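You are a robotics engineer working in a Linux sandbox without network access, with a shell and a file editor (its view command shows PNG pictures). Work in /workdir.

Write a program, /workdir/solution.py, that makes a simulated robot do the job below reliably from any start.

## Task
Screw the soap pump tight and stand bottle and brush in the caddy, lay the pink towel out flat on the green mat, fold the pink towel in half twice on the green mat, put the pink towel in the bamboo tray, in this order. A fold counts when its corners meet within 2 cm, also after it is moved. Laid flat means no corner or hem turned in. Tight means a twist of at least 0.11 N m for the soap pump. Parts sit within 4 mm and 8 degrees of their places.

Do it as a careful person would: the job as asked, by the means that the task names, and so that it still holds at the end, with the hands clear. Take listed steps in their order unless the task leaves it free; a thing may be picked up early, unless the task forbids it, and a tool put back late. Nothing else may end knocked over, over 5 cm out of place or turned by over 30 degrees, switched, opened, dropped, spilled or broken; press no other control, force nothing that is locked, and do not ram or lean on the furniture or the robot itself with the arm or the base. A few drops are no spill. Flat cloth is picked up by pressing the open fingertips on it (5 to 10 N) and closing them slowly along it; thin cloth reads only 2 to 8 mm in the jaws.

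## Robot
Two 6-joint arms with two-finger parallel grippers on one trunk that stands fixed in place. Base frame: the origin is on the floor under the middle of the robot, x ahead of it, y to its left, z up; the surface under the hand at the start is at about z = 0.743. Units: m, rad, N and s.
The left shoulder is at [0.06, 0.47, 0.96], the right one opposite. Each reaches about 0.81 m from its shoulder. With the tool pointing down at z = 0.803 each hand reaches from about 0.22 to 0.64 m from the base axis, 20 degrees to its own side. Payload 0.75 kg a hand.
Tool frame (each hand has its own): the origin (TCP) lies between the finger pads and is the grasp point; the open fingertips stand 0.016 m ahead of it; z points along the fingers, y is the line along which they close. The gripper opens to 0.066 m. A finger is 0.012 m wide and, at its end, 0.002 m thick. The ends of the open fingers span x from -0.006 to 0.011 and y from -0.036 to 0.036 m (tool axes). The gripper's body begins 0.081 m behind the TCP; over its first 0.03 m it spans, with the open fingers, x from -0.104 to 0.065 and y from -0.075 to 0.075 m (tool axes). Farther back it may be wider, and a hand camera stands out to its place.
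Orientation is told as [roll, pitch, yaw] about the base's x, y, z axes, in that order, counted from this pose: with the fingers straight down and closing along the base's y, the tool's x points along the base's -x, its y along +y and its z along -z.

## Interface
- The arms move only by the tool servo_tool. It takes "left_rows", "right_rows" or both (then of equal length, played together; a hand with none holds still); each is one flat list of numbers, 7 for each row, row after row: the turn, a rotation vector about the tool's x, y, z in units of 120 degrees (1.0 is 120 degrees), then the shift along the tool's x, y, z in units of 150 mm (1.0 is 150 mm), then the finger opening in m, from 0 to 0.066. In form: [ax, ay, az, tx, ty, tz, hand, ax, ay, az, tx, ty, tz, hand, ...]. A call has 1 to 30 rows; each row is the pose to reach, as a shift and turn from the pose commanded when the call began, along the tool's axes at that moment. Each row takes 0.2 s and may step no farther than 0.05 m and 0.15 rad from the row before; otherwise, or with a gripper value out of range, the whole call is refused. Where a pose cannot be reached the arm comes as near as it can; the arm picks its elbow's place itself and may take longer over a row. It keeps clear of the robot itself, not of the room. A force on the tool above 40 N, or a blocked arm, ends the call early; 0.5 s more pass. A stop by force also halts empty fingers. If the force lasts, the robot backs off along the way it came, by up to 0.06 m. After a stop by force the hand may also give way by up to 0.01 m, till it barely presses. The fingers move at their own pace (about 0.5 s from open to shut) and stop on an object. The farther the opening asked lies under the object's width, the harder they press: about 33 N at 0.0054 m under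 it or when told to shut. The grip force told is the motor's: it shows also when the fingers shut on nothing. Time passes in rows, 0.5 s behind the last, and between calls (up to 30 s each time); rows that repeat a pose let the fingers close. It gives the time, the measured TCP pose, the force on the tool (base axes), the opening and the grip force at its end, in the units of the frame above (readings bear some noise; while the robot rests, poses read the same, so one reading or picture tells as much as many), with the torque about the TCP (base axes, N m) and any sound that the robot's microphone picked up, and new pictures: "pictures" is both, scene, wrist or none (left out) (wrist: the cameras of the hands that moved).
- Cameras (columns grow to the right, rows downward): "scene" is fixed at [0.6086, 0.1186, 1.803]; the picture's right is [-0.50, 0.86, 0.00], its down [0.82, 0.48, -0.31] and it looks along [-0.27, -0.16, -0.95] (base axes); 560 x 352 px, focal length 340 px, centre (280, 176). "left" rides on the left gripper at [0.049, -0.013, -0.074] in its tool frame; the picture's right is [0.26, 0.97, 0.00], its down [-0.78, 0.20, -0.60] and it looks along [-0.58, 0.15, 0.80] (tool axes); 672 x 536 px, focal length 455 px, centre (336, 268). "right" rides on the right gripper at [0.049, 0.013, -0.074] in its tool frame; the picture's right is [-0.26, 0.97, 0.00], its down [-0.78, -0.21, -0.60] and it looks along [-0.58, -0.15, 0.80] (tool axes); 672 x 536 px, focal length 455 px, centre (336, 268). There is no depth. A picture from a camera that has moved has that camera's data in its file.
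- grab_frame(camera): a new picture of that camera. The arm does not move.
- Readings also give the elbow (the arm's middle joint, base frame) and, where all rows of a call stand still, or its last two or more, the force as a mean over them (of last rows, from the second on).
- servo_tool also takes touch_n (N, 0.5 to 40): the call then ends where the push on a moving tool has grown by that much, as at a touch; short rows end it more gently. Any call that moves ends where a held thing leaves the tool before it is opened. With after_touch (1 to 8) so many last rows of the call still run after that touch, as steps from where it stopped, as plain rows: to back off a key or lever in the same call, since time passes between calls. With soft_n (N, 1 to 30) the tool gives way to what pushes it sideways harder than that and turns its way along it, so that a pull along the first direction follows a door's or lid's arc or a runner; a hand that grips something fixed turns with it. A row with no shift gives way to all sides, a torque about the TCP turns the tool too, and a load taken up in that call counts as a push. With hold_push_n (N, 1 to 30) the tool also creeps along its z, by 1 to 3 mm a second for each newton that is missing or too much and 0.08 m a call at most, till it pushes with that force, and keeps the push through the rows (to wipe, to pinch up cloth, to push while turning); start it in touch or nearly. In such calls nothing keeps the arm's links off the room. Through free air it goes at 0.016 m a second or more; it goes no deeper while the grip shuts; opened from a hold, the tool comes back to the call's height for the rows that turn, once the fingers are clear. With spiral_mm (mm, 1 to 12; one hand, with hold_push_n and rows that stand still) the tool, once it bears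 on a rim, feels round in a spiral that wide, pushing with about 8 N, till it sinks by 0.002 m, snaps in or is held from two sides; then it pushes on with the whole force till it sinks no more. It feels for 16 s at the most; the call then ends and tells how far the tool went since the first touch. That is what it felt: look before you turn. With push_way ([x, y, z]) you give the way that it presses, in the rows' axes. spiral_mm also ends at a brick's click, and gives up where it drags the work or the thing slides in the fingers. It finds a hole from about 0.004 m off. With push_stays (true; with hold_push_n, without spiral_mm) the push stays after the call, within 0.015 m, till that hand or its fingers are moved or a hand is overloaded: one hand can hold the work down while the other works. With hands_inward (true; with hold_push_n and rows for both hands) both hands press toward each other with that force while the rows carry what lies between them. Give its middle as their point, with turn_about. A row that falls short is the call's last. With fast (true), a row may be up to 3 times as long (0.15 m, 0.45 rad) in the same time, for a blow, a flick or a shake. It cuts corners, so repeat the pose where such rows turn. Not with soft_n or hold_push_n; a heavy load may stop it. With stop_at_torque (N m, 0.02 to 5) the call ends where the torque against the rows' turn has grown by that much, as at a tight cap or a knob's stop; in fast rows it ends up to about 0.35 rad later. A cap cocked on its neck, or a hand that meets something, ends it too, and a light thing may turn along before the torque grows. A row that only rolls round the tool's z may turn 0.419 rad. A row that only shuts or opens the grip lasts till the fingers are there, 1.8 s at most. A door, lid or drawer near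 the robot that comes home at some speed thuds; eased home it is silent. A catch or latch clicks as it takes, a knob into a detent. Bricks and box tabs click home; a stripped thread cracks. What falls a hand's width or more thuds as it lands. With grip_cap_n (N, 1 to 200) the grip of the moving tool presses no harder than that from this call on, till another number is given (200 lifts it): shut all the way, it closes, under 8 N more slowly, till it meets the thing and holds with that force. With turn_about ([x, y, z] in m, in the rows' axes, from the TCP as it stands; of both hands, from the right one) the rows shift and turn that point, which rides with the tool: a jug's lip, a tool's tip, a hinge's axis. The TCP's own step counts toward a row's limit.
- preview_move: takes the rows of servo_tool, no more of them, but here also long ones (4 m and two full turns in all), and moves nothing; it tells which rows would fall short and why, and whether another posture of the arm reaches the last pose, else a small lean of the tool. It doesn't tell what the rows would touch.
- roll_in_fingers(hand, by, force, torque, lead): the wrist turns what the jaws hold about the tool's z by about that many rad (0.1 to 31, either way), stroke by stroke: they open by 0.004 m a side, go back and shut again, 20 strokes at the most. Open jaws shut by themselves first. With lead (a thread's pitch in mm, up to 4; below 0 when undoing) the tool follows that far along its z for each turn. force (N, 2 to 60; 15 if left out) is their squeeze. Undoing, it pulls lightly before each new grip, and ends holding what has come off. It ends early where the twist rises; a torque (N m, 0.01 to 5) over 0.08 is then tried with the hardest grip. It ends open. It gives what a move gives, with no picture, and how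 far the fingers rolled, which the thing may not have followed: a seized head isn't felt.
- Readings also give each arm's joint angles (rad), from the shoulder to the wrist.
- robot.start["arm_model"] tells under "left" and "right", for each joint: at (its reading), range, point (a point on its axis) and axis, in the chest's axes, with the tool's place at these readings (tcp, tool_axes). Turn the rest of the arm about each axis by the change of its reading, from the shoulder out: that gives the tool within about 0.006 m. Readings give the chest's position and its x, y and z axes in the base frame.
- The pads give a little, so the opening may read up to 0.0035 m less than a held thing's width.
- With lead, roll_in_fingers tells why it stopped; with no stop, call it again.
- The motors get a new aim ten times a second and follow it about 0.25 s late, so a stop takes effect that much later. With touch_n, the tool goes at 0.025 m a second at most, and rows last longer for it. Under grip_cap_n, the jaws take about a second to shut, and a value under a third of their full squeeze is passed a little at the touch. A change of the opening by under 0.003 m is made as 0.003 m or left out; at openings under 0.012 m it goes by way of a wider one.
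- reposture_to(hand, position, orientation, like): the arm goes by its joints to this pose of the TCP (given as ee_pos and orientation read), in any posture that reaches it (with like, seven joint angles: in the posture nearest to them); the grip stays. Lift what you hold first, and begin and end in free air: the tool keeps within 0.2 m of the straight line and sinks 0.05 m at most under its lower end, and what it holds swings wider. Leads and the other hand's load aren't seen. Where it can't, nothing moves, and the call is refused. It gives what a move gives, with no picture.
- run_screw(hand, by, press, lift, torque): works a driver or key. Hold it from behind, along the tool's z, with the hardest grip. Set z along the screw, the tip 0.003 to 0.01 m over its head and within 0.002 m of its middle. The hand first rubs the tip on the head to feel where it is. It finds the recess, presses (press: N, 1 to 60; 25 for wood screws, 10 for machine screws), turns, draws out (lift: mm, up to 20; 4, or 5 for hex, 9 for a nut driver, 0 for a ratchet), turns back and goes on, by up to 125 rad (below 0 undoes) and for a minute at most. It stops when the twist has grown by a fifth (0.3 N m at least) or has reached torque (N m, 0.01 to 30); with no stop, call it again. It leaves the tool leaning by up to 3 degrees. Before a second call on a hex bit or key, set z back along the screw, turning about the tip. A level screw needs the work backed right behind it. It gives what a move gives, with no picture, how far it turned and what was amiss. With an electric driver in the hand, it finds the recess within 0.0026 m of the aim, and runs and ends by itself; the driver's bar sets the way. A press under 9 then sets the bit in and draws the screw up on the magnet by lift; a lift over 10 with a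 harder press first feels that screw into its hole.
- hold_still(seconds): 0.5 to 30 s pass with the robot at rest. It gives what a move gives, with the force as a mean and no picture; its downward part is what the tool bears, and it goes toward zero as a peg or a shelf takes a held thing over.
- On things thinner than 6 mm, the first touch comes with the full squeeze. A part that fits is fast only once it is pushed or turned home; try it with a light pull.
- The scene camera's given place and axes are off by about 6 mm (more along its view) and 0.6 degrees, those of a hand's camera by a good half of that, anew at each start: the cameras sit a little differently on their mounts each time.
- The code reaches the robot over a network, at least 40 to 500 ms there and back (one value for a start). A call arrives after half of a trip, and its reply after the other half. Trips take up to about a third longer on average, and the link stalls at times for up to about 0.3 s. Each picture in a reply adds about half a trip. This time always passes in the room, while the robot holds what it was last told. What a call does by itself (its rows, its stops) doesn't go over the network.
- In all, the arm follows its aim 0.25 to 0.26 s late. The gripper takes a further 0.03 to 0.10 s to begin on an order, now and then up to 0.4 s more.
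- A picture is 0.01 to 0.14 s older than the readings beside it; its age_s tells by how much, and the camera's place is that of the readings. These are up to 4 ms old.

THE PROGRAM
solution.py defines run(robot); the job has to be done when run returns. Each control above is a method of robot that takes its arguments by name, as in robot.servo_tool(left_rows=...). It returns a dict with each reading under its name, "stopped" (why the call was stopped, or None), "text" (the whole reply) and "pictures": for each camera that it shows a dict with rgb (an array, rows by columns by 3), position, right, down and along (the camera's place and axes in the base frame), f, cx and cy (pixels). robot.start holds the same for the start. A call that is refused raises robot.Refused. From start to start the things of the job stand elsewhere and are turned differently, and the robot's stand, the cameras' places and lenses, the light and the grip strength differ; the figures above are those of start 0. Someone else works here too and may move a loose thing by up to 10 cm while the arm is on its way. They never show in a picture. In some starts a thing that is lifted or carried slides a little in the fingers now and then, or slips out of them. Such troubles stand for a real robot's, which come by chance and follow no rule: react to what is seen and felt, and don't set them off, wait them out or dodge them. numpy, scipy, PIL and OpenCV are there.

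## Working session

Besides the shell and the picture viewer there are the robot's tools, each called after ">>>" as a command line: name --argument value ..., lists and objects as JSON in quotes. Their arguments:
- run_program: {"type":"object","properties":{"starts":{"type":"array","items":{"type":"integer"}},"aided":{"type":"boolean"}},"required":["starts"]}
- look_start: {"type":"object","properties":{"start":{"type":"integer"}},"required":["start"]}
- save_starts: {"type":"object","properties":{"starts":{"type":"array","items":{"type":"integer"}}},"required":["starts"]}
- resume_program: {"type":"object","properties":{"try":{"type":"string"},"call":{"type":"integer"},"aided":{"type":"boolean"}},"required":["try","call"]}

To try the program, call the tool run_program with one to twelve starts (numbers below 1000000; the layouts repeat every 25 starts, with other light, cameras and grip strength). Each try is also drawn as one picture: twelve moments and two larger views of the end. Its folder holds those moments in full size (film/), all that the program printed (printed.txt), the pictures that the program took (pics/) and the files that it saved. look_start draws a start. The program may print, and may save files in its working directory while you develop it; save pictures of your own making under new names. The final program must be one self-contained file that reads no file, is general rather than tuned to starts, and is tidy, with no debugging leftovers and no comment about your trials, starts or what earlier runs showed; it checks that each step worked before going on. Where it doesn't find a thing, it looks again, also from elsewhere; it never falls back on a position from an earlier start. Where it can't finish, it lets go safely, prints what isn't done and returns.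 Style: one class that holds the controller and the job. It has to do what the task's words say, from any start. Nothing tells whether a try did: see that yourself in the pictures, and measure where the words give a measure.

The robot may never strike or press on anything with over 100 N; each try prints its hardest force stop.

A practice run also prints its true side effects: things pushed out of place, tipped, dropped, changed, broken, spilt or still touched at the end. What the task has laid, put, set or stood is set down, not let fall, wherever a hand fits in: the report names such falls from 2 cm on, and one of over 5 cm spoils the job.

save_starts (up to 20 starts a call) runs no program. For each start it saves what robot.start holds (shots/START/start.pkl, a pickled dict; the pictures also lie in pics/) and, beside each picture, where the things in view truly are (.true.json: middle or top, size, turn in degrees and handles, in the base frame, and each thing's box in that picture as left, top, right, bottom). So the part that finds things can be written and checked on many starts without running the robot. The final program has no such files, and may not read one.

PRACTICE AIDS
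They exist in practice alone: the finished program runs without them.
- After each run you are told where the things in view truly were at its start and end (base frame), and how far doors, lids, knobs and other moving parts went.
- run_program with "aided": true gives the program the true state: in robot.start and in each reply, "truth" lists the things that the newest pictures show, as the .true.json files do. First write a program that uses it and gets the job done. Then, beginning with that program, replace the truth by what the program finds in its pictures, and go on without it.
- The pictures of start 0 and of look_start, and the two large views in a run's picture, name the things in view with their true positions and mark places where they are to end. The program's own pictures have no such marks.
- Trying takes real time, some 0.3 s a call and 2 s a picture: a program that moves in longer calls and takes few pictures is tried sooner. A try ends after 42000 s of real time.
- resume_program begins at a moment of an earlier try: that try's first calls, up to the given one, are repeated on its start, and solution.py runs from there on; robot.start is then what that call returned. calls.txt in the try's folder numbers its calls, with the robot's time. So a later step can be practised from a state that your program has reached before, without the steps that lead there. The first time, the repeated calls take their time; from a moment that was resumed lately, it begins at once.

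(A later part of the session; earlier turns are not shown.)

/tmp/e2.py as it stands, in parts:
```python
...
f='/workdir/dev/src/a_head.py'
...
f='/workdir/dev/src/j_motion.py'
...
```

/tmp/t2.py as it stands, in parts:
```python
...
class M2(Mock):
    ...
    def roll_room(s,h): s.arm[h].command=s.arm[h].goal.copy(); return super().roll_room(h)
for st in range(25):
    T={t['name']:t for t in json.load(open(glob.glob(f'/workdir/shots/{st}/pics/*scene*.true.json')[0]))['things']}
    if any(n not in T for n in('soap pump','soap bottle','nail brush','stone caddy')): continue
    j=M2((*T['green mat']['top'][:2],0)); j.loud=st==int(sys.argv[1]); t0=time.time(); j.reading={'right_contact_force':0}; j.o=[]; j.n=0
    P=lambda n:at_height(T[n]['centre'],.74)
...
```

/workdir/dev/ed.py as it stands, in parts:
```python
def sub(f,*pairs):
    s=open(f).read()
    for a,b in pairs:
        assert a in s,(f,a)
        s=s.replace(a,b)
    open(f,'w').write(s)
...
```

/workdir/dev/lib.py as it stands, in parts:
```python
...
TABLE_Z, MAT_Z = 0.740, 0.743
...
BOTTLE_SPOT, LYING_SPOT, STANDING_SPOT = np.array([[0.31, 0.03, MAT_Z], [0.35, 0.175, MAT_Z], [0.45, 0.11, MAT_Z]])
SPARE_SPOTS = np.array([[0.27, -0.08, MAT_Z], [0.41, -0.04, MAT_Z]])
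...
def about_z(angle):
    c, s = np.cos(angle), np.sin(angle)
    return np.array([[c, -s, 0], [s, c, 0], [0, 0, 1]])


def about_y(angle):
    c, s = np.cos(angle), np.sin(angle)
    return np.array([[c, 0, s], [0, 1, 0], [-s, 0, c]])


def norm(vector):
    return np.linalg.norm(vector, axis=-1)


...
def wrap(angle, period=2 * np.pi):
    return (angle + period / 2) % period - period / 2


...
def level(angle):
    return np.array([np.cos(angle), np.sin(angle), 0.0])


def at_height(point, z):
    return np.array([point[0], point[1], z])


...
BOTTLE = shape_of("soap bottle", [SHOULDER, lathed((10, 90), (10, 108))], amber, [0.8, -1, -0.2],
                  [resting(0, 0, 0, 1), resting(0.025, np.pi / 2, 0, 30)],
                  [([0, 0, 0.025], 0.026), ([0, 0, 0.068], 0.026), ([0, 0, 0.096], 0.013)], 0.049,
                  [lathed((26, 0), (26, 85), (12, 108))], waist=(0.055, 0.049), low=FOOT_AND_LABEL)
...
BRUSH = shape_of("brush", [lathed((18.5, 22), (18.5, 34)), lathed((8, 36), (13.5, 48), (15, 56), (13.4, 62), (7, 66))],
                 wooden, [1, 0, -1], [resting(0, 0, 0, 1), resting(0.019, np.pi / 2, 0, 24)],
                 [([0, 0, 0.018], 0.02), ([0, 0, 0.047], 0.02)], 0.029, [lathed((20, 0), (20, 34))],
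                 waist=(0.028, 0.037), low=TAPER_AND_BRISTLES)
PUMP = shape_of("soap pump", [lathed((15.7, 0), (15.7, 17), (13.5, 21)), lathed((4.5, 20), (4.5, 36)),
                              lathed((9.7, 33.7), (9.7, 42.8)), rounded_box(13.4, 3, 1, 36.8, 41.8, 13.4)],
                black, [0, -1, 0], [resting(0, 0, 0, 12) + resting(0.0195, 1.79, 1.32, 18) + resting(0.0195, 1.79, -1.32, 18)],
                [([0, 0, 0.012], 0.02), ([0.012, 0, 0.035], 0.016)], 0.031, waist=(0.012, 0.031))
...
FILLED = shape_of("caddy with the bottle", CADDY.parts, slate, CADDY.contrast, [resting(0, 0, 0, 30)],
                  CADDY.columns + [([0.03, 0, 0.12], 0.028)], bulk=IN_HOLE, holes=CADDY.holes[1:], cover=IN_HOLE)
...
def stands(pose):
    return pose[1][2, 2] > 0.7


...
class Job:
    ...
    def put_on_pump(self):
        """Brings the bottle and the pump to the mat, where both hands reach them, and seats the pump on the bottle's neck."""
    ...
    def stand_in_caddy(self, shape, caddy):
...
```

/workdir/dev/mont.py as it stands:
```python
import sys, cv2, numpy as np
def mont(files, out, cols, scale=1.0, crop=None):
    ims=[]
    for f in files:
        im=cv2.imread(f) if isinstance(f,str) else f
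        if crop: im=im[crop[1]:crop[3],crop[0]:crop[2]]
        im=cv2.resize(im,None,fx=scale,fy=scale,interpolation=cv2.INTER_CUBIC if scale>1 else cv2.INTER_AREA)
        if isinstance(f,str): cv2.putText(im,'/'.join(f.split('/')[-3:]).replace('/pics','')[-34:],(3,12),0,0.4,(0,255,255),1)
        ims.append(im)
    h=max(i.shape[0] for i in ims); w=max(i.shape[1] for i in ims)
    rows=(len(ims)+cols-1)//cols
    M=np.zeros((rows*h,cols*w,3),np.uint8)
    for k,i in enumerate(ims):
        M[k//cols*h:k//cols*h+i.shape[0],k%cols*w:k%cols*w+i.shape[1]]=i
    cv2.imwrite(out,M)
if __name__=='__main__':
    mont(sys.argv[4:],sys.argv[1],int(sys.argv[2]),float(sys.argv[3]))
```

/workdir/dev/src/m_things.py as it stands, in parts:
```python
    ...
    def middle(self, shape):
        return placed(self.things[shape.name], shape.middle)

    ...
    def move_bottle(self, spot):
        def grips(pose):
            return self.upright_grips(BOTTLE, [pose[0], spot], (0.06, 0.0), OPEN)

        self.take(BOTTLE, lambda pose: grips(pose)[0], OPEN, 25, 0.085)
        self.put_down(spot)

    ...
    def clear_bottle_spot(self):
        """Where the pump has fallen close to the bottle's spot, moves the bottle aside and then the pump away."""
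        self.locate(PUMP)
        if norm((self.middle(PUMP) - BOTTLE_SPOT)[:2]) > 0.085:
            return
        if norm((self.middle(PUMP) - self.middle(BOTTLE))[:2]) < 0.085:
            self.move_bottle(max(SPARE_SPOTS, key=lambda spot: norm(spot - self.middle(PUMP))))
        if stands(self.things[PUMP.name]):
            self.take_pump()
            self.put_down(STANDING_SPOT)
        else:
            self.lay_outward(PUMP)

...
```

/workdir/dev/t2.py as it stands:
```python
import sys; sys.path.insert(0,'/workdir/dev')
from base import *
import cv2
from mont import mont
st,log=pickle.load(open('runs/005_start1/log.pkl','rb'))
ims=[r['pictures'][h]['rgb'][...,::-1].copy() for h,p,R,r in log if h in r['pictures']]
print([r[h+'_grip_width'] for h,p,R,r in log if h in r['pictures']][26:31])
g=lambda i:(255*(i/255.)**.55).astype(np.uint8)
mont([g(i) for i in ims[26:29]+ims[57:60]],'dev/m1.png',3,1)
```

```bash
cd /workdir/dev; cat > /tmp/s5.py <<'E'
import sys,collections
src=open('/tmp/t2.py').read().split('for st in range')[0]; exec(src)
rng=np.random.default_rng(0); S=collections.Counter()
def new():
    j=M2((.38,-.005,0)); j.loud=False; j.reading={'right_contact_force':0}; j.o=[]; j.n=0; j.retrying=True; return j
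if sys.argv[1]=='pump':
  for k in range(60):
    j=new(); a=rng.uniform(0,7); r=rng.uniform(.05,.13); up=k%2
    R=about_z(rng.uniform(0,7))@(np.eye(3) if up else about_y(1.79)@about_z(1.32)); c=BOTTLE_SPOT+r*level(a)
    j.things={'caddy':(np.array([.3,.34,.74]),np.eye(3)),'soap bottle':(BOTTLE_SPOT.copy(),np.eye(3)),'brush':(np.array([.5,.4,.74]),np.eye(3)),'soap pump':(at_height(c-R@PUMP.middle,MAT_Z+(0 if up else .0195)),R)}
    try: j.put_on_pump(); S['ok',up]+=1
    except Exception as e: S['fail',up]+=1; print(up,'r %.3f'%r,mm(c),e,[f.name for f in traceback.extract_tb(e.__traceback__)][1:],j.o)
else:
  for k in range(80):
    j=new(); cad=np.array([rng.uniform(.27,.36),rng.uniform(.31,.38),.74]); yaw=rng.uniform(-.5,.5)
    if k==0: cad,yaw=np.array([.291,.32,.74]),0
    while 1:
        c=np.array([rng.uniform(.21,.55),rng.uniform(.25,.5),.74]); d=np.abs((c-cad)@about_z(yaw))
        if d[0]>.095 or d[1]>.06: break
    ang=rng.uniform(0,7)
    if k==0: c,ang=np.array([.207,.377,.74]),np.pi
    R=about_z(ang)@about_y(np.pi/2)
    j.things={FILLED.name:(cad,about_z(yaw)),'brush':(at_height(c-R@[0,0,.033],.759),R)}
    try: j.stand_in_caddy(BRUSH,FILLED); S['ok']+=1
    except Exception as e: S['fail']+=1; print(k,mm(c),mm(c-cad),'%.1f'%wrap(ang),e,[f.name for f in traceback.extract_tb(e.__traceback__)][1:],j.o)
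print(S)
E
(OMP_NUM_THREADS=1 timeout 560 python3 /tmp/s5.py pump > /tmp/o1 2>&1 &  OMP_NUM_THREADS=1 timeout 560 python3 /tmp/s5.py brush > /tmp/o2 2>&1; wait); cut -c1-220 /tmp/o1 /tmp/o2
```

```text
/workdir/dev/mock.py:27: RuntimeWarning: invalid value encountered in arccos
  P,R=s.goal(h); s.say(h,len(p)-1,'tip',mm(P+R@FINGERTIP),'lean %.0f'%np.degrees(np.arccos(-R[2,2])),'q',p[-1],'maxstep %.2f'%np.abs(np.diff(p,axis=0)).max())
1 r 0.092 [340.5 -56.8 743. ] there is no room to hold the soap pump ['put_on_pump', 'take_pump', 'take', '<lambda>', 'collar_grip'] []
0 r 0.121 [192.9  -1.1 743. ] there is no room to hold the soap pump ['put_on_pump', 'set_upright', 'lay_outward', 'take', '<lambda>', 'waist_grip'] []
1 r 0.096 [233.1  86.9 743. ] there is no room to hold the soap pump ['put_on_pump', 'take_pump', 'take', '<lambda>', 'collar_grip'] []
0 r 0.126 [183.9  37.4 743. ] there is no room to hold the soap pump ['put_on_pump', 'set_upright', 'lay_outward', 'take', '<lambda>', 'waist_grip'] []
1 r 0.100 [211.7  46.4 743. ] there is no room to hold the soap pump ['put_on_pump', 'take_pump', 'take', '<lambda>', 'collar_grip'] []
1 r 0.092 [223.   -0.8 743. ] there is no room to hold the soap pump ['put_on_pump', 'take_pump', 'take', '<lambda>', 'collar_grip'] []
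0 r 0.109 [204.3  55.7 743. ] there is no room to hold the soap pump ['put_on_pump', 'set_upright', 'lay_outward', 'take', '<lambda>', 'waist_grip'] []
1 r 0.088 [386.4 -14.4 743. ] there is no room to hold the soap pump ['put_on_pump', 'take_pump', 'take', '<lambda>', 'collar_grip'] []
1 r 0.085 [241.  -20.4 743. ] there is no room to hold the soap pump ['put_on_pump', 'take_pump', 'take', '<lambda>', 'collar_grip'] []
1 r 0.071 [260.4 -20.4 743. ] there is no room to hold the soap pump ['put_on_pump', 'clear_bottle_spot', 'take_pump', 'take', '<lambda>', 'collar_grip'] ['ttle 11/-32']
1 r 0.115 [198.2  58.7 743. ] there is no room to hold the soap pump ['put_on_pump', 'take_pump', 'take', '<lambda>', 'collar_grip'] []
1 r 0.118 [247.9 -70.2 743. ] there is no room to hold the soap pump ['put_on_pump', 'take_pump', 'take', '<lambda>', 'collar_grip'] []
0 r 0.123 [192.5  65.8 743. ] there is no room to hold the soap pump ['put_on_pump', 'set_upright', 'lay_outward', 'take', '<lambda>', 'waist_grip'] []
0 r 0.128 [186.9  -5.4 743. ] there is no room to hold the soap pump ['put_on_pump', 'set_upright', 'lay_outward', 'take', '<lambda>', 'waist_grip'] []
Counter({('ok', 0): 25, ('ok', 1): 21, ('fail', 1): 9, ('fail', 0): 5})
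/workdir/dev/mock.py:27: RuntimeWarning: invalid value encountered in arccos
  P,R=s.goal(h); s.say(h,len(p)-1,'tip',mm(P+R@FINGERTIP),'lean %.0f'%np.degrees(np.arccos(-R[2,2])),'q',p[-1],'maxstep %.2f'%np.abs(np.diff(p,axis=0)).max())
0 [207. 377. 740.] [-84.  57.   0.] -3.1 there is no room to hold the brush ['stand_in_caddy', 'set_upright', 'lay_outward', 'take', '<lambda>', 'waist_grip'] []
1 [527.9 454.  740. ] [203.3  92.9   0. ] 0.0 the brush could not be gripped ['stand_in_caddy', 'set_upright', 'lay_outward', 'take', 'close_on', 'close_on'] ['rush 0/3']
2 [269.7 465.8 740. ] [-77.4 153.4   0. ] -2.5 the brush could not be gripped ['stand_in_caddy', 'set_upright', 'lay_outward', 'take', 'close_on', 'close_on'] ['rush 0/37']
3 [430.  403.8 740. ] [133.1  64.3   0. ] 2.7 the brush could not be gripped ['stand_in_caddy', 'set_upright', 'lay_outward', 'take', 'close_on', 'close_on'] ['rush 12/161']
4 [342.2 283.8 740. ] [-17.5 -94.9   0. ] -1.2 the brush could not be gripped ['stand_in_caddy', 'set_upright', 'lay_outward', 'take', 'close_on', 'close_on'] ['rush 15/-30']
5 [512.4 483.5 740. ] [195.1 151.8   0. ] 2.5 the brush could not be gripped ['stand_in_caddy', 'set_upright', 'lay_outward', 'take', 'close_on', 'close_on'] ['rush 0/141']
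6 [512.7 306.8 740. ] [191.3 -25.7   0. ] -1.9 the brush could not be gripped ['stand_in_caddy', 'set_upright', 'lay_outward', 'take', 'close_on', 'close_on'] ['rush 0/-90']
7 [291.4 469.1 740. ] [ 13.8 100.8   0. ] 0.4 the brush could not be gripped ['stand_in_caddy', 'set_upright', 'lay_outward', 'take', 'close_on', 'close_on'] ['rush 44/9']
8 [480.8 307.7 740. ] [180.5 -12.9   0. ] 0.4 the brush could not be gripped ['stand_in_caddy', 'set_upright', 'lay_outward', 'take', 'close_on', 'close_on'] ['rush 0/42']
9 [438.5 299.9 740. ] [132.1 -24.    0. ] 0.3 the brush could not be gripped ['stand_in_caddy', 'set_upright', 'lay_outward', 'take', 'close_on', 'close_on'] ['rush 7/38']
10 [525.2 360.1 740. ] [222.4  42.7   0. ] 0.4 the brush could not be gripped ['stand_in_caddy', 'set_upright', 'lay_outward', 'take', 'close_on', 'close_on'] ['rush 0/36']
11 [548.3 487.2 740. ] [233.3 147.5   0. ] -3.1 the brush could not be gripped ['stand_in_caddy', 'set_upright', 'lay_outward', 'take', 'close_on', 'close_on'] ['rush 0/2']
12 [477.2 353.7 740. ] [139.    8.8   0. ] -1.1 the brush could not be gripped ['stand_in_caddy', 'set_upright', 'lay_outward', 'take', 'close_on', 'close_on'] ['rush 32/-34']
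13 [457.9 481.9 740. ] [123.9 106.6   0. ] 0.5 the brush could not be gripped ['stand_in_caddy', 'set_upright', 'lay_outward', 'take', 'close_on', 'close_on'] ['rush 0/26']
14 [535.5 287.2 740. ] [264.1 -83.3   0. ] 0.5 the brush could not be gripped ['stand_in_caddy', 'set_upright', 'lay_outward', 'take', 'close_on', 'close_on'] ['rush 0/51']
15 [289.  450.5 740. ] [-61.1  82.9   0. ] 0.2 the brush could not be gripped ['stand_in_caddy', 'set_upright', 'lay_outward', 'take', 'close_on', 'close_on'] ['rush 0/27']
16 [526.5 260.1 740. ] [232.6 -87.6   0. ] -1.2 the brush could not be gripped ['stand_in_caddy', 'set_upright', 'lay_outward', 'take', 'close_on', 'close_on'] ['rush 0/-42']
17 [215.4 439.5 740. ] [-109.9  127.5    0. ] -2.7 the brush could not be gripped ['stand_in_caddy', 'set_upright', 'lay_outward', 'take', 'close_on', 'close_on'] ['rush 40/-166']
18 [232.7 336.1 740. ] [-120.9   21.5    0. ] 3.0 the brush could not be gripped ['stand_in_caddy', 'set_upright', 'lay_outward', 'take', 'close_on', 'close_on'] ['rush 11/-146']
19 [292.2 472.  740. ] [-64.8 122.7   0. ] 1.6 the brush could not be gripped ['stand_in_caddy', 'set_upright', 'lay_outward', 'take', 'close_on', 'close_on'] ['rush 0/90']
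20 [398.4 452.4 740. ] [117.2 122.2   0. ] -2.4 the brush could not be gripped ['stand_in_caddy', 'set_upright', 'lay_outward', 'take', 'close_on', 'close_on'] ['rush 0/-132']
21 [423.  489.8 740. ] [127.1 150.9   0. ] 2.6 the brush could not be gripped ['stand_in_caddy', 'set_upright', 'lay_outward', 'take', 'close_on', 'close_on'] ['rush 0/145']
22 [519.4 260.8 740. ] [199.7 -90.8   0. ] -0.5 the brush could not be gripped ['stand_in_caddy', 'set_upright', 'lay_outward', 'take', 'close_on', 'close_on'] ['rush 0/-5']
23 [334.1 269.7 740. ] [ 26.7 -98.4   0. ] -1.7 the brush could not be gripped ['stand_in_caddy', 'set_upright', 'lay_outward', 'take', 'close_on', 'close_on'] ['rush 15/-51']
24 [253.1 466.2 740. ] [-41.5 107.    0. ] 0.4 the brush could not be gripped ['stand_in_caddy', 'set_upright', 'lay_outward', 'take', 'close_on', 'close_on'] ['rush 11/19']
25 [542.  443.9 740. ] [237.7 103.8   0. ] 2.2 the brush could not be gripped ['stand_in_caddy', 'set_upright', 'lay_outward', 'take', 'close_on', 'close_on'] ['rush 0/127']
26 [383.6 336.1 740. ] [ 89.4 -34.3   0. ] 0.7 the brush could not be gripped ['stand_in_caddy', 'set_upright', 'lay_outward', 'take', 'close_on', 'close_on'] ['rush 44/-147']
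27 [486.2 417.  740. ] [187.8  94.2   0. ] 0.4 the brush could not be gripped ['stand_in_caddy', 'set_upright', 'lay_outward', 'take', 'close_on', 'close_on'] ['rush 0/31']
28 [437.8 428.7 740. ] [84.5 66.3  0. ] 1.2 the brush could not be gripped ['stand_in_caddy', 'set_upright', 'lay_outward', 'take', 'close_on', 'close_on'] ['rush 24/56']
29 [406.6 298.5 740. ] [101.  -75.2   0. ] -2.6 the brush could not be gripped ['stand_in_caddy', 'set_upright', 'lay_outward', 'take', 'close_on', 'close_on'] ['rush 44/-149']
30 [404.3 251.6 740. ] [ 87.2 -64.6   0. ] -0.9 the brush could not be gripped ['stand_in_caddy', 'set_upright', 'lay_outward', 'take', 'close_on', 'close_on'] ['rush 4/-17']
31 [414.8 490.6 740. ] [ 56.7 139.3   0. ] 0.5 the brush could not be gripped ['stand_in_caddy', 'set_upright', 'lay_outward', 'take', 'close_on', 'close_on'] ['rush 0/25']
32 [341.9 265.7 740. ] [ 26.9 -96.4   0. ] -1.2 the brush could not be gripped ['stand_in_caddy', 'set_upright', 'lay_outward', 'take', 'close_on', 'close_on'] ['rush 19/-25']
33 [370.6 478.2 740. ] [ 92.7 140.5   0. ] -0.9 the brush could not be gripped ['stand_in_caddy', 'set_upright', 'lay_outward', 'take', 'close_on', 'close_on'] ['rush 0/-54']
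34 [233.9 467.2 740. ] [-118.5  148.3    0. ] -1.8 the brush could not be gripped ['stand_in_caddy', 'set_upright', 'lay_outward', 'take', 'close_on', 'close_on'] ['rush 44/22']
35 [318.1 427.7 740. ] [  3.4 106.3   0. ] -3.1 the brush could not be gripped ['stand_in_caddy', 'set_upright', 'lay_outward', 'take', 'close_on', 'close_on'] ['rush 24/13']
36 [406.8 299.3 740. ] [ 91.1 -66.    0. ] -0.6 the brush could not be gripped ['stand_in_caddy', 'set_upright', 'lay_outward', 'take', 'close_on', 'close_on'] ['rush 15/-7']
37 [537.4 450.2 740. ] [223.4  71.    0. ] -2.9 the brush could not be gripped ['stand_in_caddy', 'set_upright', 'lay_outward', 'take', 'close_on', 'close_on'] ['rush 15/-162']
38 [520.7 266.3 740. ] [177.4 -85.9   0. ] -0.4 the brush could not be gripped ['stand_in_caddy', 'set_upright', 'lay_outward', 'take', 'close_on', 'close_on'] ['rush 0/-1']
39 [475.6 371.4 740. ] [171.2  38.6   0. ] 3.0 the brush could not be gripped ['stand_in_caddy', 'set_upright', 'lay_outward', 'take', 'close_on', 'close_on'] ['rush 0/2']
40 [478.3 449.8 740. ] [129.3 133.7   0. ] 2.3 the brush could not be gripped ['stand_in_caddy', 'set_upright', 'lay_outward', 'take', 'close_on', 'close_on'] ['rush 0/132']
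41 [351.9 385.4 740. ] [10.2 59.6  0. ] 0.8 the brush could not be gripped ['stand_in_caddy', 'set_upright', 'lay_outward', 'take', 'close_on', 'close_on'] ['rush 31/73']
42 [499.6 284.7 740. ] [193.  -25.3   0. ] -1.4 the brush could not be gripped ['stand_in_caddy', 'set_upright', 'lay_outward', 'take', 'close_on', 'close_on'] ['rush 0/-55']
43 [354.2 494.9 740. ] [ 10.3 116.2   0. ] 0.5 the brush could not be gripped ['stand_in_caddy', 'set_upright', 'lay_outward', 'take', 'close_on', 'close_on'] ['rush 27/25']
44 [371.9 465.9 740. ] [ 56.6 103.2   0. ] -1.4 the brush could not be gripped ['stand_in_caddy', 'set_upright', 'lay_outward', 'take', 'close_on', 'close_on'] ['rush 7/94']
45 [409.3 280.7 740. ] [112.9 -83.1   0. ] 0.3 the brush could not be gripped ['stand_in_caddy', 'set_upright', 'lay_outward', 'take', 'close_on', 'close_on'] ['rush 0/55']
46 [408.3 260.1 740. ] [  76.8 -107.6    0. ] -1.3 the brush could not be gripped ['stand_in_caddy', 'set_upright', 'lay_outward', 'take', 'close_on', 'close_on'] ['rush 0/-43']
47 [486.5 499.3 740. ] [165.3 131.4   0. ] 2.5 the brush could not be gripped ['stand_in_caddy', 'set_upright', 'lay_outward', 'take', 'close_on', 'close_on'] ['rush 0/136']
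48 [253.3 431.5 740. ] [-32.1  94.1   0. ] 2.0 there is no room to hold the brush ['stand_in_caddy', 'set_upright', 'lay_outward', 'take', '<lambda>', 'waist_grip'] []
49 [374.7 474.7 740. ] [ 87.6 104.3   0. ] 0.6 the brush could not be gripped ['stand_in_caddy', 'set_upright', 'lay_outward', 'take', 'close_on', 'close_on'] ['rush 0/33']
50 [439.4 340.7 740. ] [106.8   7.7   0. ] 2.3 the brush could not be gripped ['stand_in_caddy', 'set_upright', 'lay_outward', 'take', 'close_on', 'close_on'] ['rush 24/-11']
51 [218.2 290.8 740. ] [-136.8  -33.1    0. ] -0.1 the brush could not be gripped ['stand_in_caddy', 'set_upright', 'lay_outward', 'take', 'close_on', 'close_on'] ['rush 15/-137']
52 [399.6 253.  740. ] [ 58.6 -95.9   0. ] -1.3 the brush could not be gripped ['stand_in_caddy', 'set_upright', 'lay_outward', 'take', 'close_on', 'close_on'] ['rush 11/-36']
53 [235.1 311.6 740. ] [-99.4 -43.6   0. ] -2.3 there is no room to hold the brush ['stand_in_caddy', 'set_upright', 'lay_outward', 'take', '<lambda>', 'waist_grip'] []
54 [446.7 284.1 740. ] [141.2 -95.3   0. ] 2.2 the brush could not be gripped ['stand_in_caddy', 'set_upright', 'lay_outward', 'take', 'close_on', 'close_on'] ['rush 0/151']
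55 [291.2 455.4 740. ] [-43.2  82.4   0. ] -2.2 the brush could not be gripped ['stand_in_caddy', 'set_upright', 'lay_outward', 'take', 'close_on', 'close_on'] ['rush 7/-129']
56 [216.1 395.  740. ] [-96.8  67.1   0. ] 1.3 there is no room to hold the brush ['stand_in_caddy', 'set_upright', 'lay_outward', 'take', '<lambda>', 'waist_grip'] []
57 [464.6 410.9 740. ] [106.8  93.4   0. ] -1.2 the brush could not be gripped ['stand_in_caddy', 'set_upright', 'lay_outward', 'take', 'close_on', 'close_on'] ['rush 0/-48']
58 [355.1 260.2 740. ] [ 77.6 -74.5   0. ] 1.4 the brush could not be gripped ['stand_in_caddy', 'set_upright', 'lay_outward', 'take', 'close_on', 'close_on'] ['rush 27/132']
59 [489.5 347.8 740. ] [134.5  26.4   0. ] -3.0 the brush could not be gripped ['stand_in_caddy', 'set_upright', 'lay_outward', 'take', 'close_on', 'close_on'] ['rush 0/22']
60 [467.6 422.8 740. ] [123.4  65.2   0. ] 0.1 the brush could not be gripped ['stand_in_caddy', 'set_upright', 'lay_outward', 'take', 'close_on', 'close_on'] ['rush 4/12']
61 [528.9 273.7 740. ] [184.8 -48.8   0. ] 0.0 the brush could not be gripped ['stand_in_caddy', 'set_upright', 'lay_outward', 'take', 'close_on', 'close_on'] ['rush 0/24']
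62 [492.4 293.3 740. ] [193.4 -86.1   0. ] -2.2 the brush could not be gripped ['stand_in_caddy', 'set_upright', 'lay_outward', 'take', 'close_on', 'close_on'] ['rush 0/-102']
63 [405.3 495.8 740. ] [ 49.1 135.7   0. ] -0.4 the brush could not be gripped ['stand_in_caddy', 'set_upright', 'lay_outward', 'take', 'close_on', 'close_on'] ['rush 0/-28']
64 [287.  444.4 740. ] [-53.   72.2   0. ] 1.2 the brush could not be gripped ['stand_in_caddy', 'set_upright', 'lay_outward', 'take', 'close_on', 'close_on'] ['rush 36/39']
65 [468.6 277.5 740. ] [146.6 -70.1   0. ] -1.9 the brush could not be gripped ['stand_in_caddy', 'set_upright', 'lay_outward', 'take', 'close_on', 'close_on'] ['rush 0/-84']
66 [409.1 433.2 740. ] [101.8  80.2   0. ] -2.6 the brush could not be gripped ['stand_in_caddy', 'set_upright', 'lay_outward', 'take', 'close_on', 'close_on'] ['rush 0/33']
67 [446.4 423.9 740. ] [134.7  93.9   0. ] 1.4 the brush could not be gripped ['stand_in_caddy', 'set_upright', 'lay_outward', 'take', 'close_on', 'close_on'] ['rush 0/85']
68 [496.  371.6 740. ] [138.5  14.6   0. ] -3.0 the brush could not be gripped ['stand_in_caddy', 'set_upright', 'lay_outward', 'take', 'close_on', 'close_on'] ['rush 0/23']
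69 [497.  419.4 740. ] [203.8  98.5   0. ] 2.6 the brush could not be gripped ['stand_in_caddy', 'set_upright', 'lay_outward', 'take', 'close_on', 'close_on'] ['rush 0/154']
70 [341.8 291.2 740. ] [ 20.  -58.2   0. ] -0.1 there is no room to hold the brush ['stand_in_caddy', 'set_upright', 'lay_outward', 'take', '<lambda>', 'waist_grip'] []
71 [426.3 447.2 740. ] [ 75.8 133.8   0. ] -2.0 the brush could not be gripped ['stand_in_caddy', 'set_upright', 'lay_outward', 'take', 'close_on', 'close_on'] ['rush 0/-113']
72 [487.3 304.3 740. ] [200. -14.   0.] 0.5 the brush could not be gripped ['stand_in_caddy', 'set_upright', 'lay_outward', 'take', 'close_on', 'close_on'] ['rush 0/51']
73 [472.9 455.3 740. ] [153.3 131.9   0. ] 2.8 the brush could not be gripped ['stand_in_caddy', 'set_upright', 'lay_outward', 'take', 'close_on', 'close_on'] ['rush 11/159']
74 [406.1 382.  740. ] [109.7  52.6   0. ] 2.5 the brush could not be gripped ['stand_in_caddy', 'set_upright', 'lay_outward', 'take', 'close_on', 'close_on'] ['rush 36/-13']
75 [545.2 357.  740. ] [217.8  -0.3   0. ] -0.4 the brush could not be gripped ['stand_in_caddy', 'set_upright', 'lay_outward', 'take', 'close_on', 'close_on'] ['rush 0/-8']
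76 [299. 253. 740.] [  21.7 -118.2    0. ] -2.9 the brush could not be gripped ['stand_in_caddy', 'set_upright', 'lay_outward', 'take', 'close_on', 'close_on'] ['rush 0/-124']
77 [536.6 401.  740. ] [250.2  23.    0. ] -2.7 the brush could not be gripped ['stand_in_caddy', 'set_upright', 'lay_outward', 'take', 'close_on', 'close_on'] ['rush 0/-145']
78 [527.7 359.9 740. ] [182.7   4.3   0. ] -0.9 the brush could not be gripped ['stand_in_caddy', 'set_upright', 'lay_outward', 'take', 'close_on', 'close_on'] ['rush 0/-36']
79 [405.3 285.8 740. ] [ 90.2 -37.1   0. ] 0.1 the brush could not be gripped ['stand_in_caddy', 'set_upright', 'lay_outward', 'take', 'close_on', 'close_on'] ['rush 24/15']
Counter({'fail': 80})
```

```bash
cd /workdir/dev; sed -i 's/BOTTLE_SPOT)\[:2\]) > 0.085:/BOTTLE_SPOT)[:2]) > 0.1:/; s/self.middle(BOTTLE))\[:2\]) < 0.085:/self.middle(BOTTLE))[:2]) < 0.1:/' src/m_things.py; ./build.sh
sed -i 's/s.w=sh.width; s.o/s.w=sh.width if stands(s.things[sh.name]) else sh.waist[1]; s.o/' /tmp/t2.py
sed -i 's/r=rng.uniform(.05,.13)/r=rng.uniform(.05,.12)/; s/a=rng.uniform(0,7)/a=rng.uniform(-1.6,2.2)/' /tmp/s5.py
(OMP_NUM_THREADS=1 timeout 560 python3 /tmp/s5.py pump > /tmp/o1 2>&1 &  OMP_NUM_THREADS=1 timeout 560 python3 /tmp/s5.py brush > /tmp/o2 2>&1; wait); cut -c1-220 /tmp/o1 /tmp/o2 | head -50
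```

```text
built Sat Jan 2 01:10:42 UTC 2027
/workdir/dev/mock.py:27: RuntimeWarning: invalid value encountered in arccos
  P,R=s.goal(h); s.say(h,len(p)-1,'tip',mm(P+R@FINGERTIP),'lean %.0f'%np.degrees(np.arccos(-R[2,2])),'q',p[-1],'maxstep %.2f'%np.abs(np.diff(p,axis=0)).max())
1 r 0.110 [375.8 -58.7 743. ] there is no room to hold the soap pump ['put_on_pump', 'take_pump', 'take', '<lambda>', 'collar_grip'] []
1 r 0.111 [395.9 -40.9 743. ] there is no room to hold the soap pump ['put_on_pump', 'take_pump', 'take', '<lambda>', 'collar_grip'] []
1 r 0.109 [334.  -76.2 743. ] there is no room to hold the soap pump ['put_on_pump', 'take_pump', 'take', '<lambda>', 'collar_grip'] []
1 r 0.115 [257.9 132.3 743. ] there is no room to hold the soap pump ['put_on_pump', 'take_pump', 'take', '<lambda>', 'collar_grip'] []
Counter({('ok', 0): 30, ('ok', 1): 26, ('fail', 1): 4})
/workdir/dev/mock.py:27: RuntimeWarning: invalid value encountered in arccos
  P,R=s.goal(h); s.say(h,len(p)-1,'tip',mm(P+R@FINGERTIP),'lean %.0f'%np.degrees(np.arccos(-R[2,2])),'q',p[-1],'maxstep %.2f'%np.abs(np.diff(p,axis=0)).max())
0 [207. 377. 740.] [-84.  57.   0.] -3.1 there is no room to hold the brush ['stand_in_caddy', 'set_upright', 'lay_outward', 'take', '<lambda>', 'waist_grip'] []
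48 [253.3 431.5 740. ] [-32.1  94.1   0. ] 2.0 there is no room to hold the brush ['stand_in_caddy', 'set_upright', 'lay_outward', 'take', '<lambda>', 'waist_grip'] []
53 [235.1 311.6 740. ] [-99.4 -43.6   0. ] -2.3 there is no room to hold the brush ['stand_in_caddy', 'set_upright', 'lay_outward', 'take', '<lambda>', 'waist_grip'] []
56 [216.1 395.  740. ] [-96.8  67.1   0. ] 1.3 there is no room to hold the brush ['stand_in_caddy', 'set_upright', 'lay_outward', 'take', '<lambda>', 'waist_grip'] []
70 [341.8 291.2 740. ] [ 20.  -58.2   0. ] -0.1 there is no room to hold the brush ['stand_in_caddy', 'set_upright', 'lay_outward', 'take', '<lambda>', 'waist_grip'] []
Counter({'ok': 75, 'fail': 5})
```

```bash
cd /workdir/dev; python3 - <<'E'
from ed import *
sub('src/m_things.py',('''        if norm((self.middle(PUMP) - BOTTLE_SPOT)[:2]) > 0.1:
            return
        if norm((self.middle(PUMP) - self.middle(BOTTLE))[:2]) < 0.1:
            self.move_bottle(max(SPARE_SPOTS, key=lambda spot: norm(spot - self.middle(PUMP))))
        if stands(self.things[PUMP.name]):
''','''        pump, upright = self.middle(PUMP), stands(self.things[PUMP.name])
        room = 0.125 if upright else 0.085
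        if norm((pump - BOTTLE_SPOT)[:2]) > room:
            return
        if norm((pump - self.middle(BOTTLE))[:2]) < room:
            self.move_bottle(max(SPARE_SPOTS, key=lambda spot: norm(spot - pump)))
        if upright:
'''))
E
./build.sh; OMP_NUM_THREADS=1 python3 /tmp/s5.py pump 2>&1 | tail -5 | cut -c1-200; ls ../runs/040_start1011; grep -h "TRAY" ../runs/038_*/log.txt | head -40
```

```text
built Sat Jan 2 01:11:30 UTC 2027
/workdir/dev/mock.py:27: RuntimeWarning: invalid value encountered in arccos
  P,R=s.goal(h); s.say(h,len(p)-1,'tip',mm(P+R@FINGERTIP),'lean %.0f'%np.degrees(np.arccos(-R[2,2])),'q',p[-1],'maxstep %.2f'%np.abs(np.diff(p,axis=0)).max())
1 r 0.110 [375.8 -58.7 743. ] there is no room to hold the soap pump ['put_on_pump', 'clear_bottle_spot', 'take_pump', 'take', '<lambda>', 'collar_grip'] ['ttle 4/0']
Counter({('ok', 0): 30, ('ok', 1): 29, ('fail', 1): 1})
calls.txt
film
film.png
pics
printed.txt
solution.py
[588.2] TRAY 17.0 [[0, 0, 0], [1, -3, 8], [11, -8, 23], [-2, 3, 37]]
[1150.0] TRAY 16.1 [[0, 0, 0], [6, 8, 5], [14, 8, 10], [9, 13, 23]]
[2361.1] TRAY 16.8 [[0, 0, 0], [2, 5, 8], [16, 5, 11], [9, -5, 19]]
[2731.4] TRAY 137.4 [[0, 0, 0], [102, -46, -9], [128, -50, -2], [119, -68, 0]]
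[923.8] TRAY 18.4 [[0, 0, 0], [-5, -11, 3], [4, -9, 15], [-9, -16, 21]]
[1433.9] TRAY 11.7 [[0, 0, 0], [2, 8, 10], [1, 6, 22], [-2, -3, 26]]
[1744.8] TRAY 32.5 [[0, 0, 0], [24, 18, 18], [23, 20, 24], [23, 23, 32]]
[2178.6] TRAY 27.8 [[0, 0, 0], [1, 19, 9], [14, 24, 10], [7, 19, 23]]
[2478.2] TRAY 19.1 [[0, 0, 0], [7, -2, 4], [10, 3, 9], [-3, -11, 19]]
[637.4] TRAY 9.8 [[0, 0, 0], [-6, 2, 5], [-1, 2, 15], [-9, 4, 20]]
[953.6] TRAY 151.4 [[0, 0, 0], [115, -97, 10], [111, -103, 14], [111, -89, 26]]
[1290.8] TRAY 197.6 [[0, 0, 0], [189, 22, 2], [196, 25, 6], [192, 6, 4]]
[1615.1] TRAY 14.4 [[0, 0, 0], [-7, 1, 6], [-11, 4, 13], [-12, -8, 14]]
[2054.4] TRAY 8.9 [[0, 0, 0], [0, 4, 16], [-6, 4, 24], [-4, -4, 27]]
[2582.4] TRAY 15.3 [[0, 0, 0], [6, 5, 6], [8, 4, 17], [3, 15, 35]]
[337.3] TRAY 20.0 [[0, 0, 0], [-1, -7, 13], [6, -9, 20], [0, -20, 16]]
[830.9] TRAY 13.6 [[0, 0, 0], [1, 7, 14], [2, -5, 14], [-3, -6, 26]]
[1652.7] TRAY 17.1 [[0, 0, 0], [-1, -9, 2], [12, -9, 8], [2, -17, 18]]
[2333.0] TRAY 10.4 [[0, 0, 0], [2, 4, 3], [7, 2, 9], [5, -6, 15]]
[398.9] TRAY 7.6 [[0, 0, 0], [5, 2, 11], [7, -3, 16], [7, 0, 24]]
[895.2] TRAY 9.4 [[0, 0, 0], [-3, -1, 8], [4, -7, 14], [2, -9, 27]]
[1633.5] TRAY 8.1 [[0, 0, 0], [6, -2, 10], [8, 1, 17], [7, -3, 27]]
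[2134.0] TRAY 12.6 [[0, 0, 0], [-3, 8, 8], [-4, 12, 20], [-6, 6, 23]]
[2591.2] TRAY 27.7 [[0, 0, 0], [18, 4, 8], [23, 7, 11], [25, 12, 24]]
[331.4] TRAY 10.4 [[0, 0, 0], [2, -9, 12], [1, -9, 19], [-3, -10, 31]]
[679.5] TRAY 11.2 [[0, 0, 0], [-5, -2, 10], [-2, -4, 22], [-10, -5, 31]]
[1071.3] TRAY 29.7 [[0, 0, 0], [13, 4, 1], [28, 10, 6], [18, 2, 15]]
[2014.0] TRAY 10.3 [[0, 0, 0], [5, 4, 11], [7, -5, 19], [0, -5, 23]]
[2486.2] TRAY 15.1 [[0, 0, 0], [-12, -6, 5], [-10, 8, 18], [-12, -7, 30]]
[327.7] TRAY 19.0 [[0, 0, 0], [0, 3, 6], [-2, 8, 19], [-1, 19, 29]]
[1347.8] TRAY 21.9 [[0, 0, 0], [9, 7, 11], [20, 9, 13], [12, 10, 28]]
[2023.8] TRAY 347.8 [[0, 0, 0], [5, -2, 8], [-159, 287, -23], [-270, 211, -123]]
[2680.8] TRAY 7.3 [[0, 0, 0], [-2, -7, 10], [4, -5, 16], [0, -3, 35]]
[845.1] TRAY 23.8 [[0, 0, 0], [-4, -6, 5], [5, -15, 11], [-9, -22, 11]]
[1216.7] TRAY 12.5 [[0, 0, 0], [-2, -9, 10], [-2, -4, 16], [-6, -11, 20]]
[1854.3] TRAY 18.7 [[0, 0, 0], [5, -15, 10], [5, -18, 19], [7, -15, 30]]
[2479.9] TRAY 14.6 [[0, 0, 0], [4, -4, 5], [11, 0, 8], [-3, 4, 19]]
[366.5] TRAY 21.8 [[0, 0, 0], [-1, -14, 1], [2, -20, 13], [-6, -21, 19]]
[832.6] TRAY 18.9 [[0, 0, 0], [-5, 1, 13], [4, 12, 29], [-10, 16, 38]]
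[2023.3] TRAY 12.4 [[0, 0, 0], [-3, -8, 6], [0, -1, 13], [-3, -12, 17]]
```

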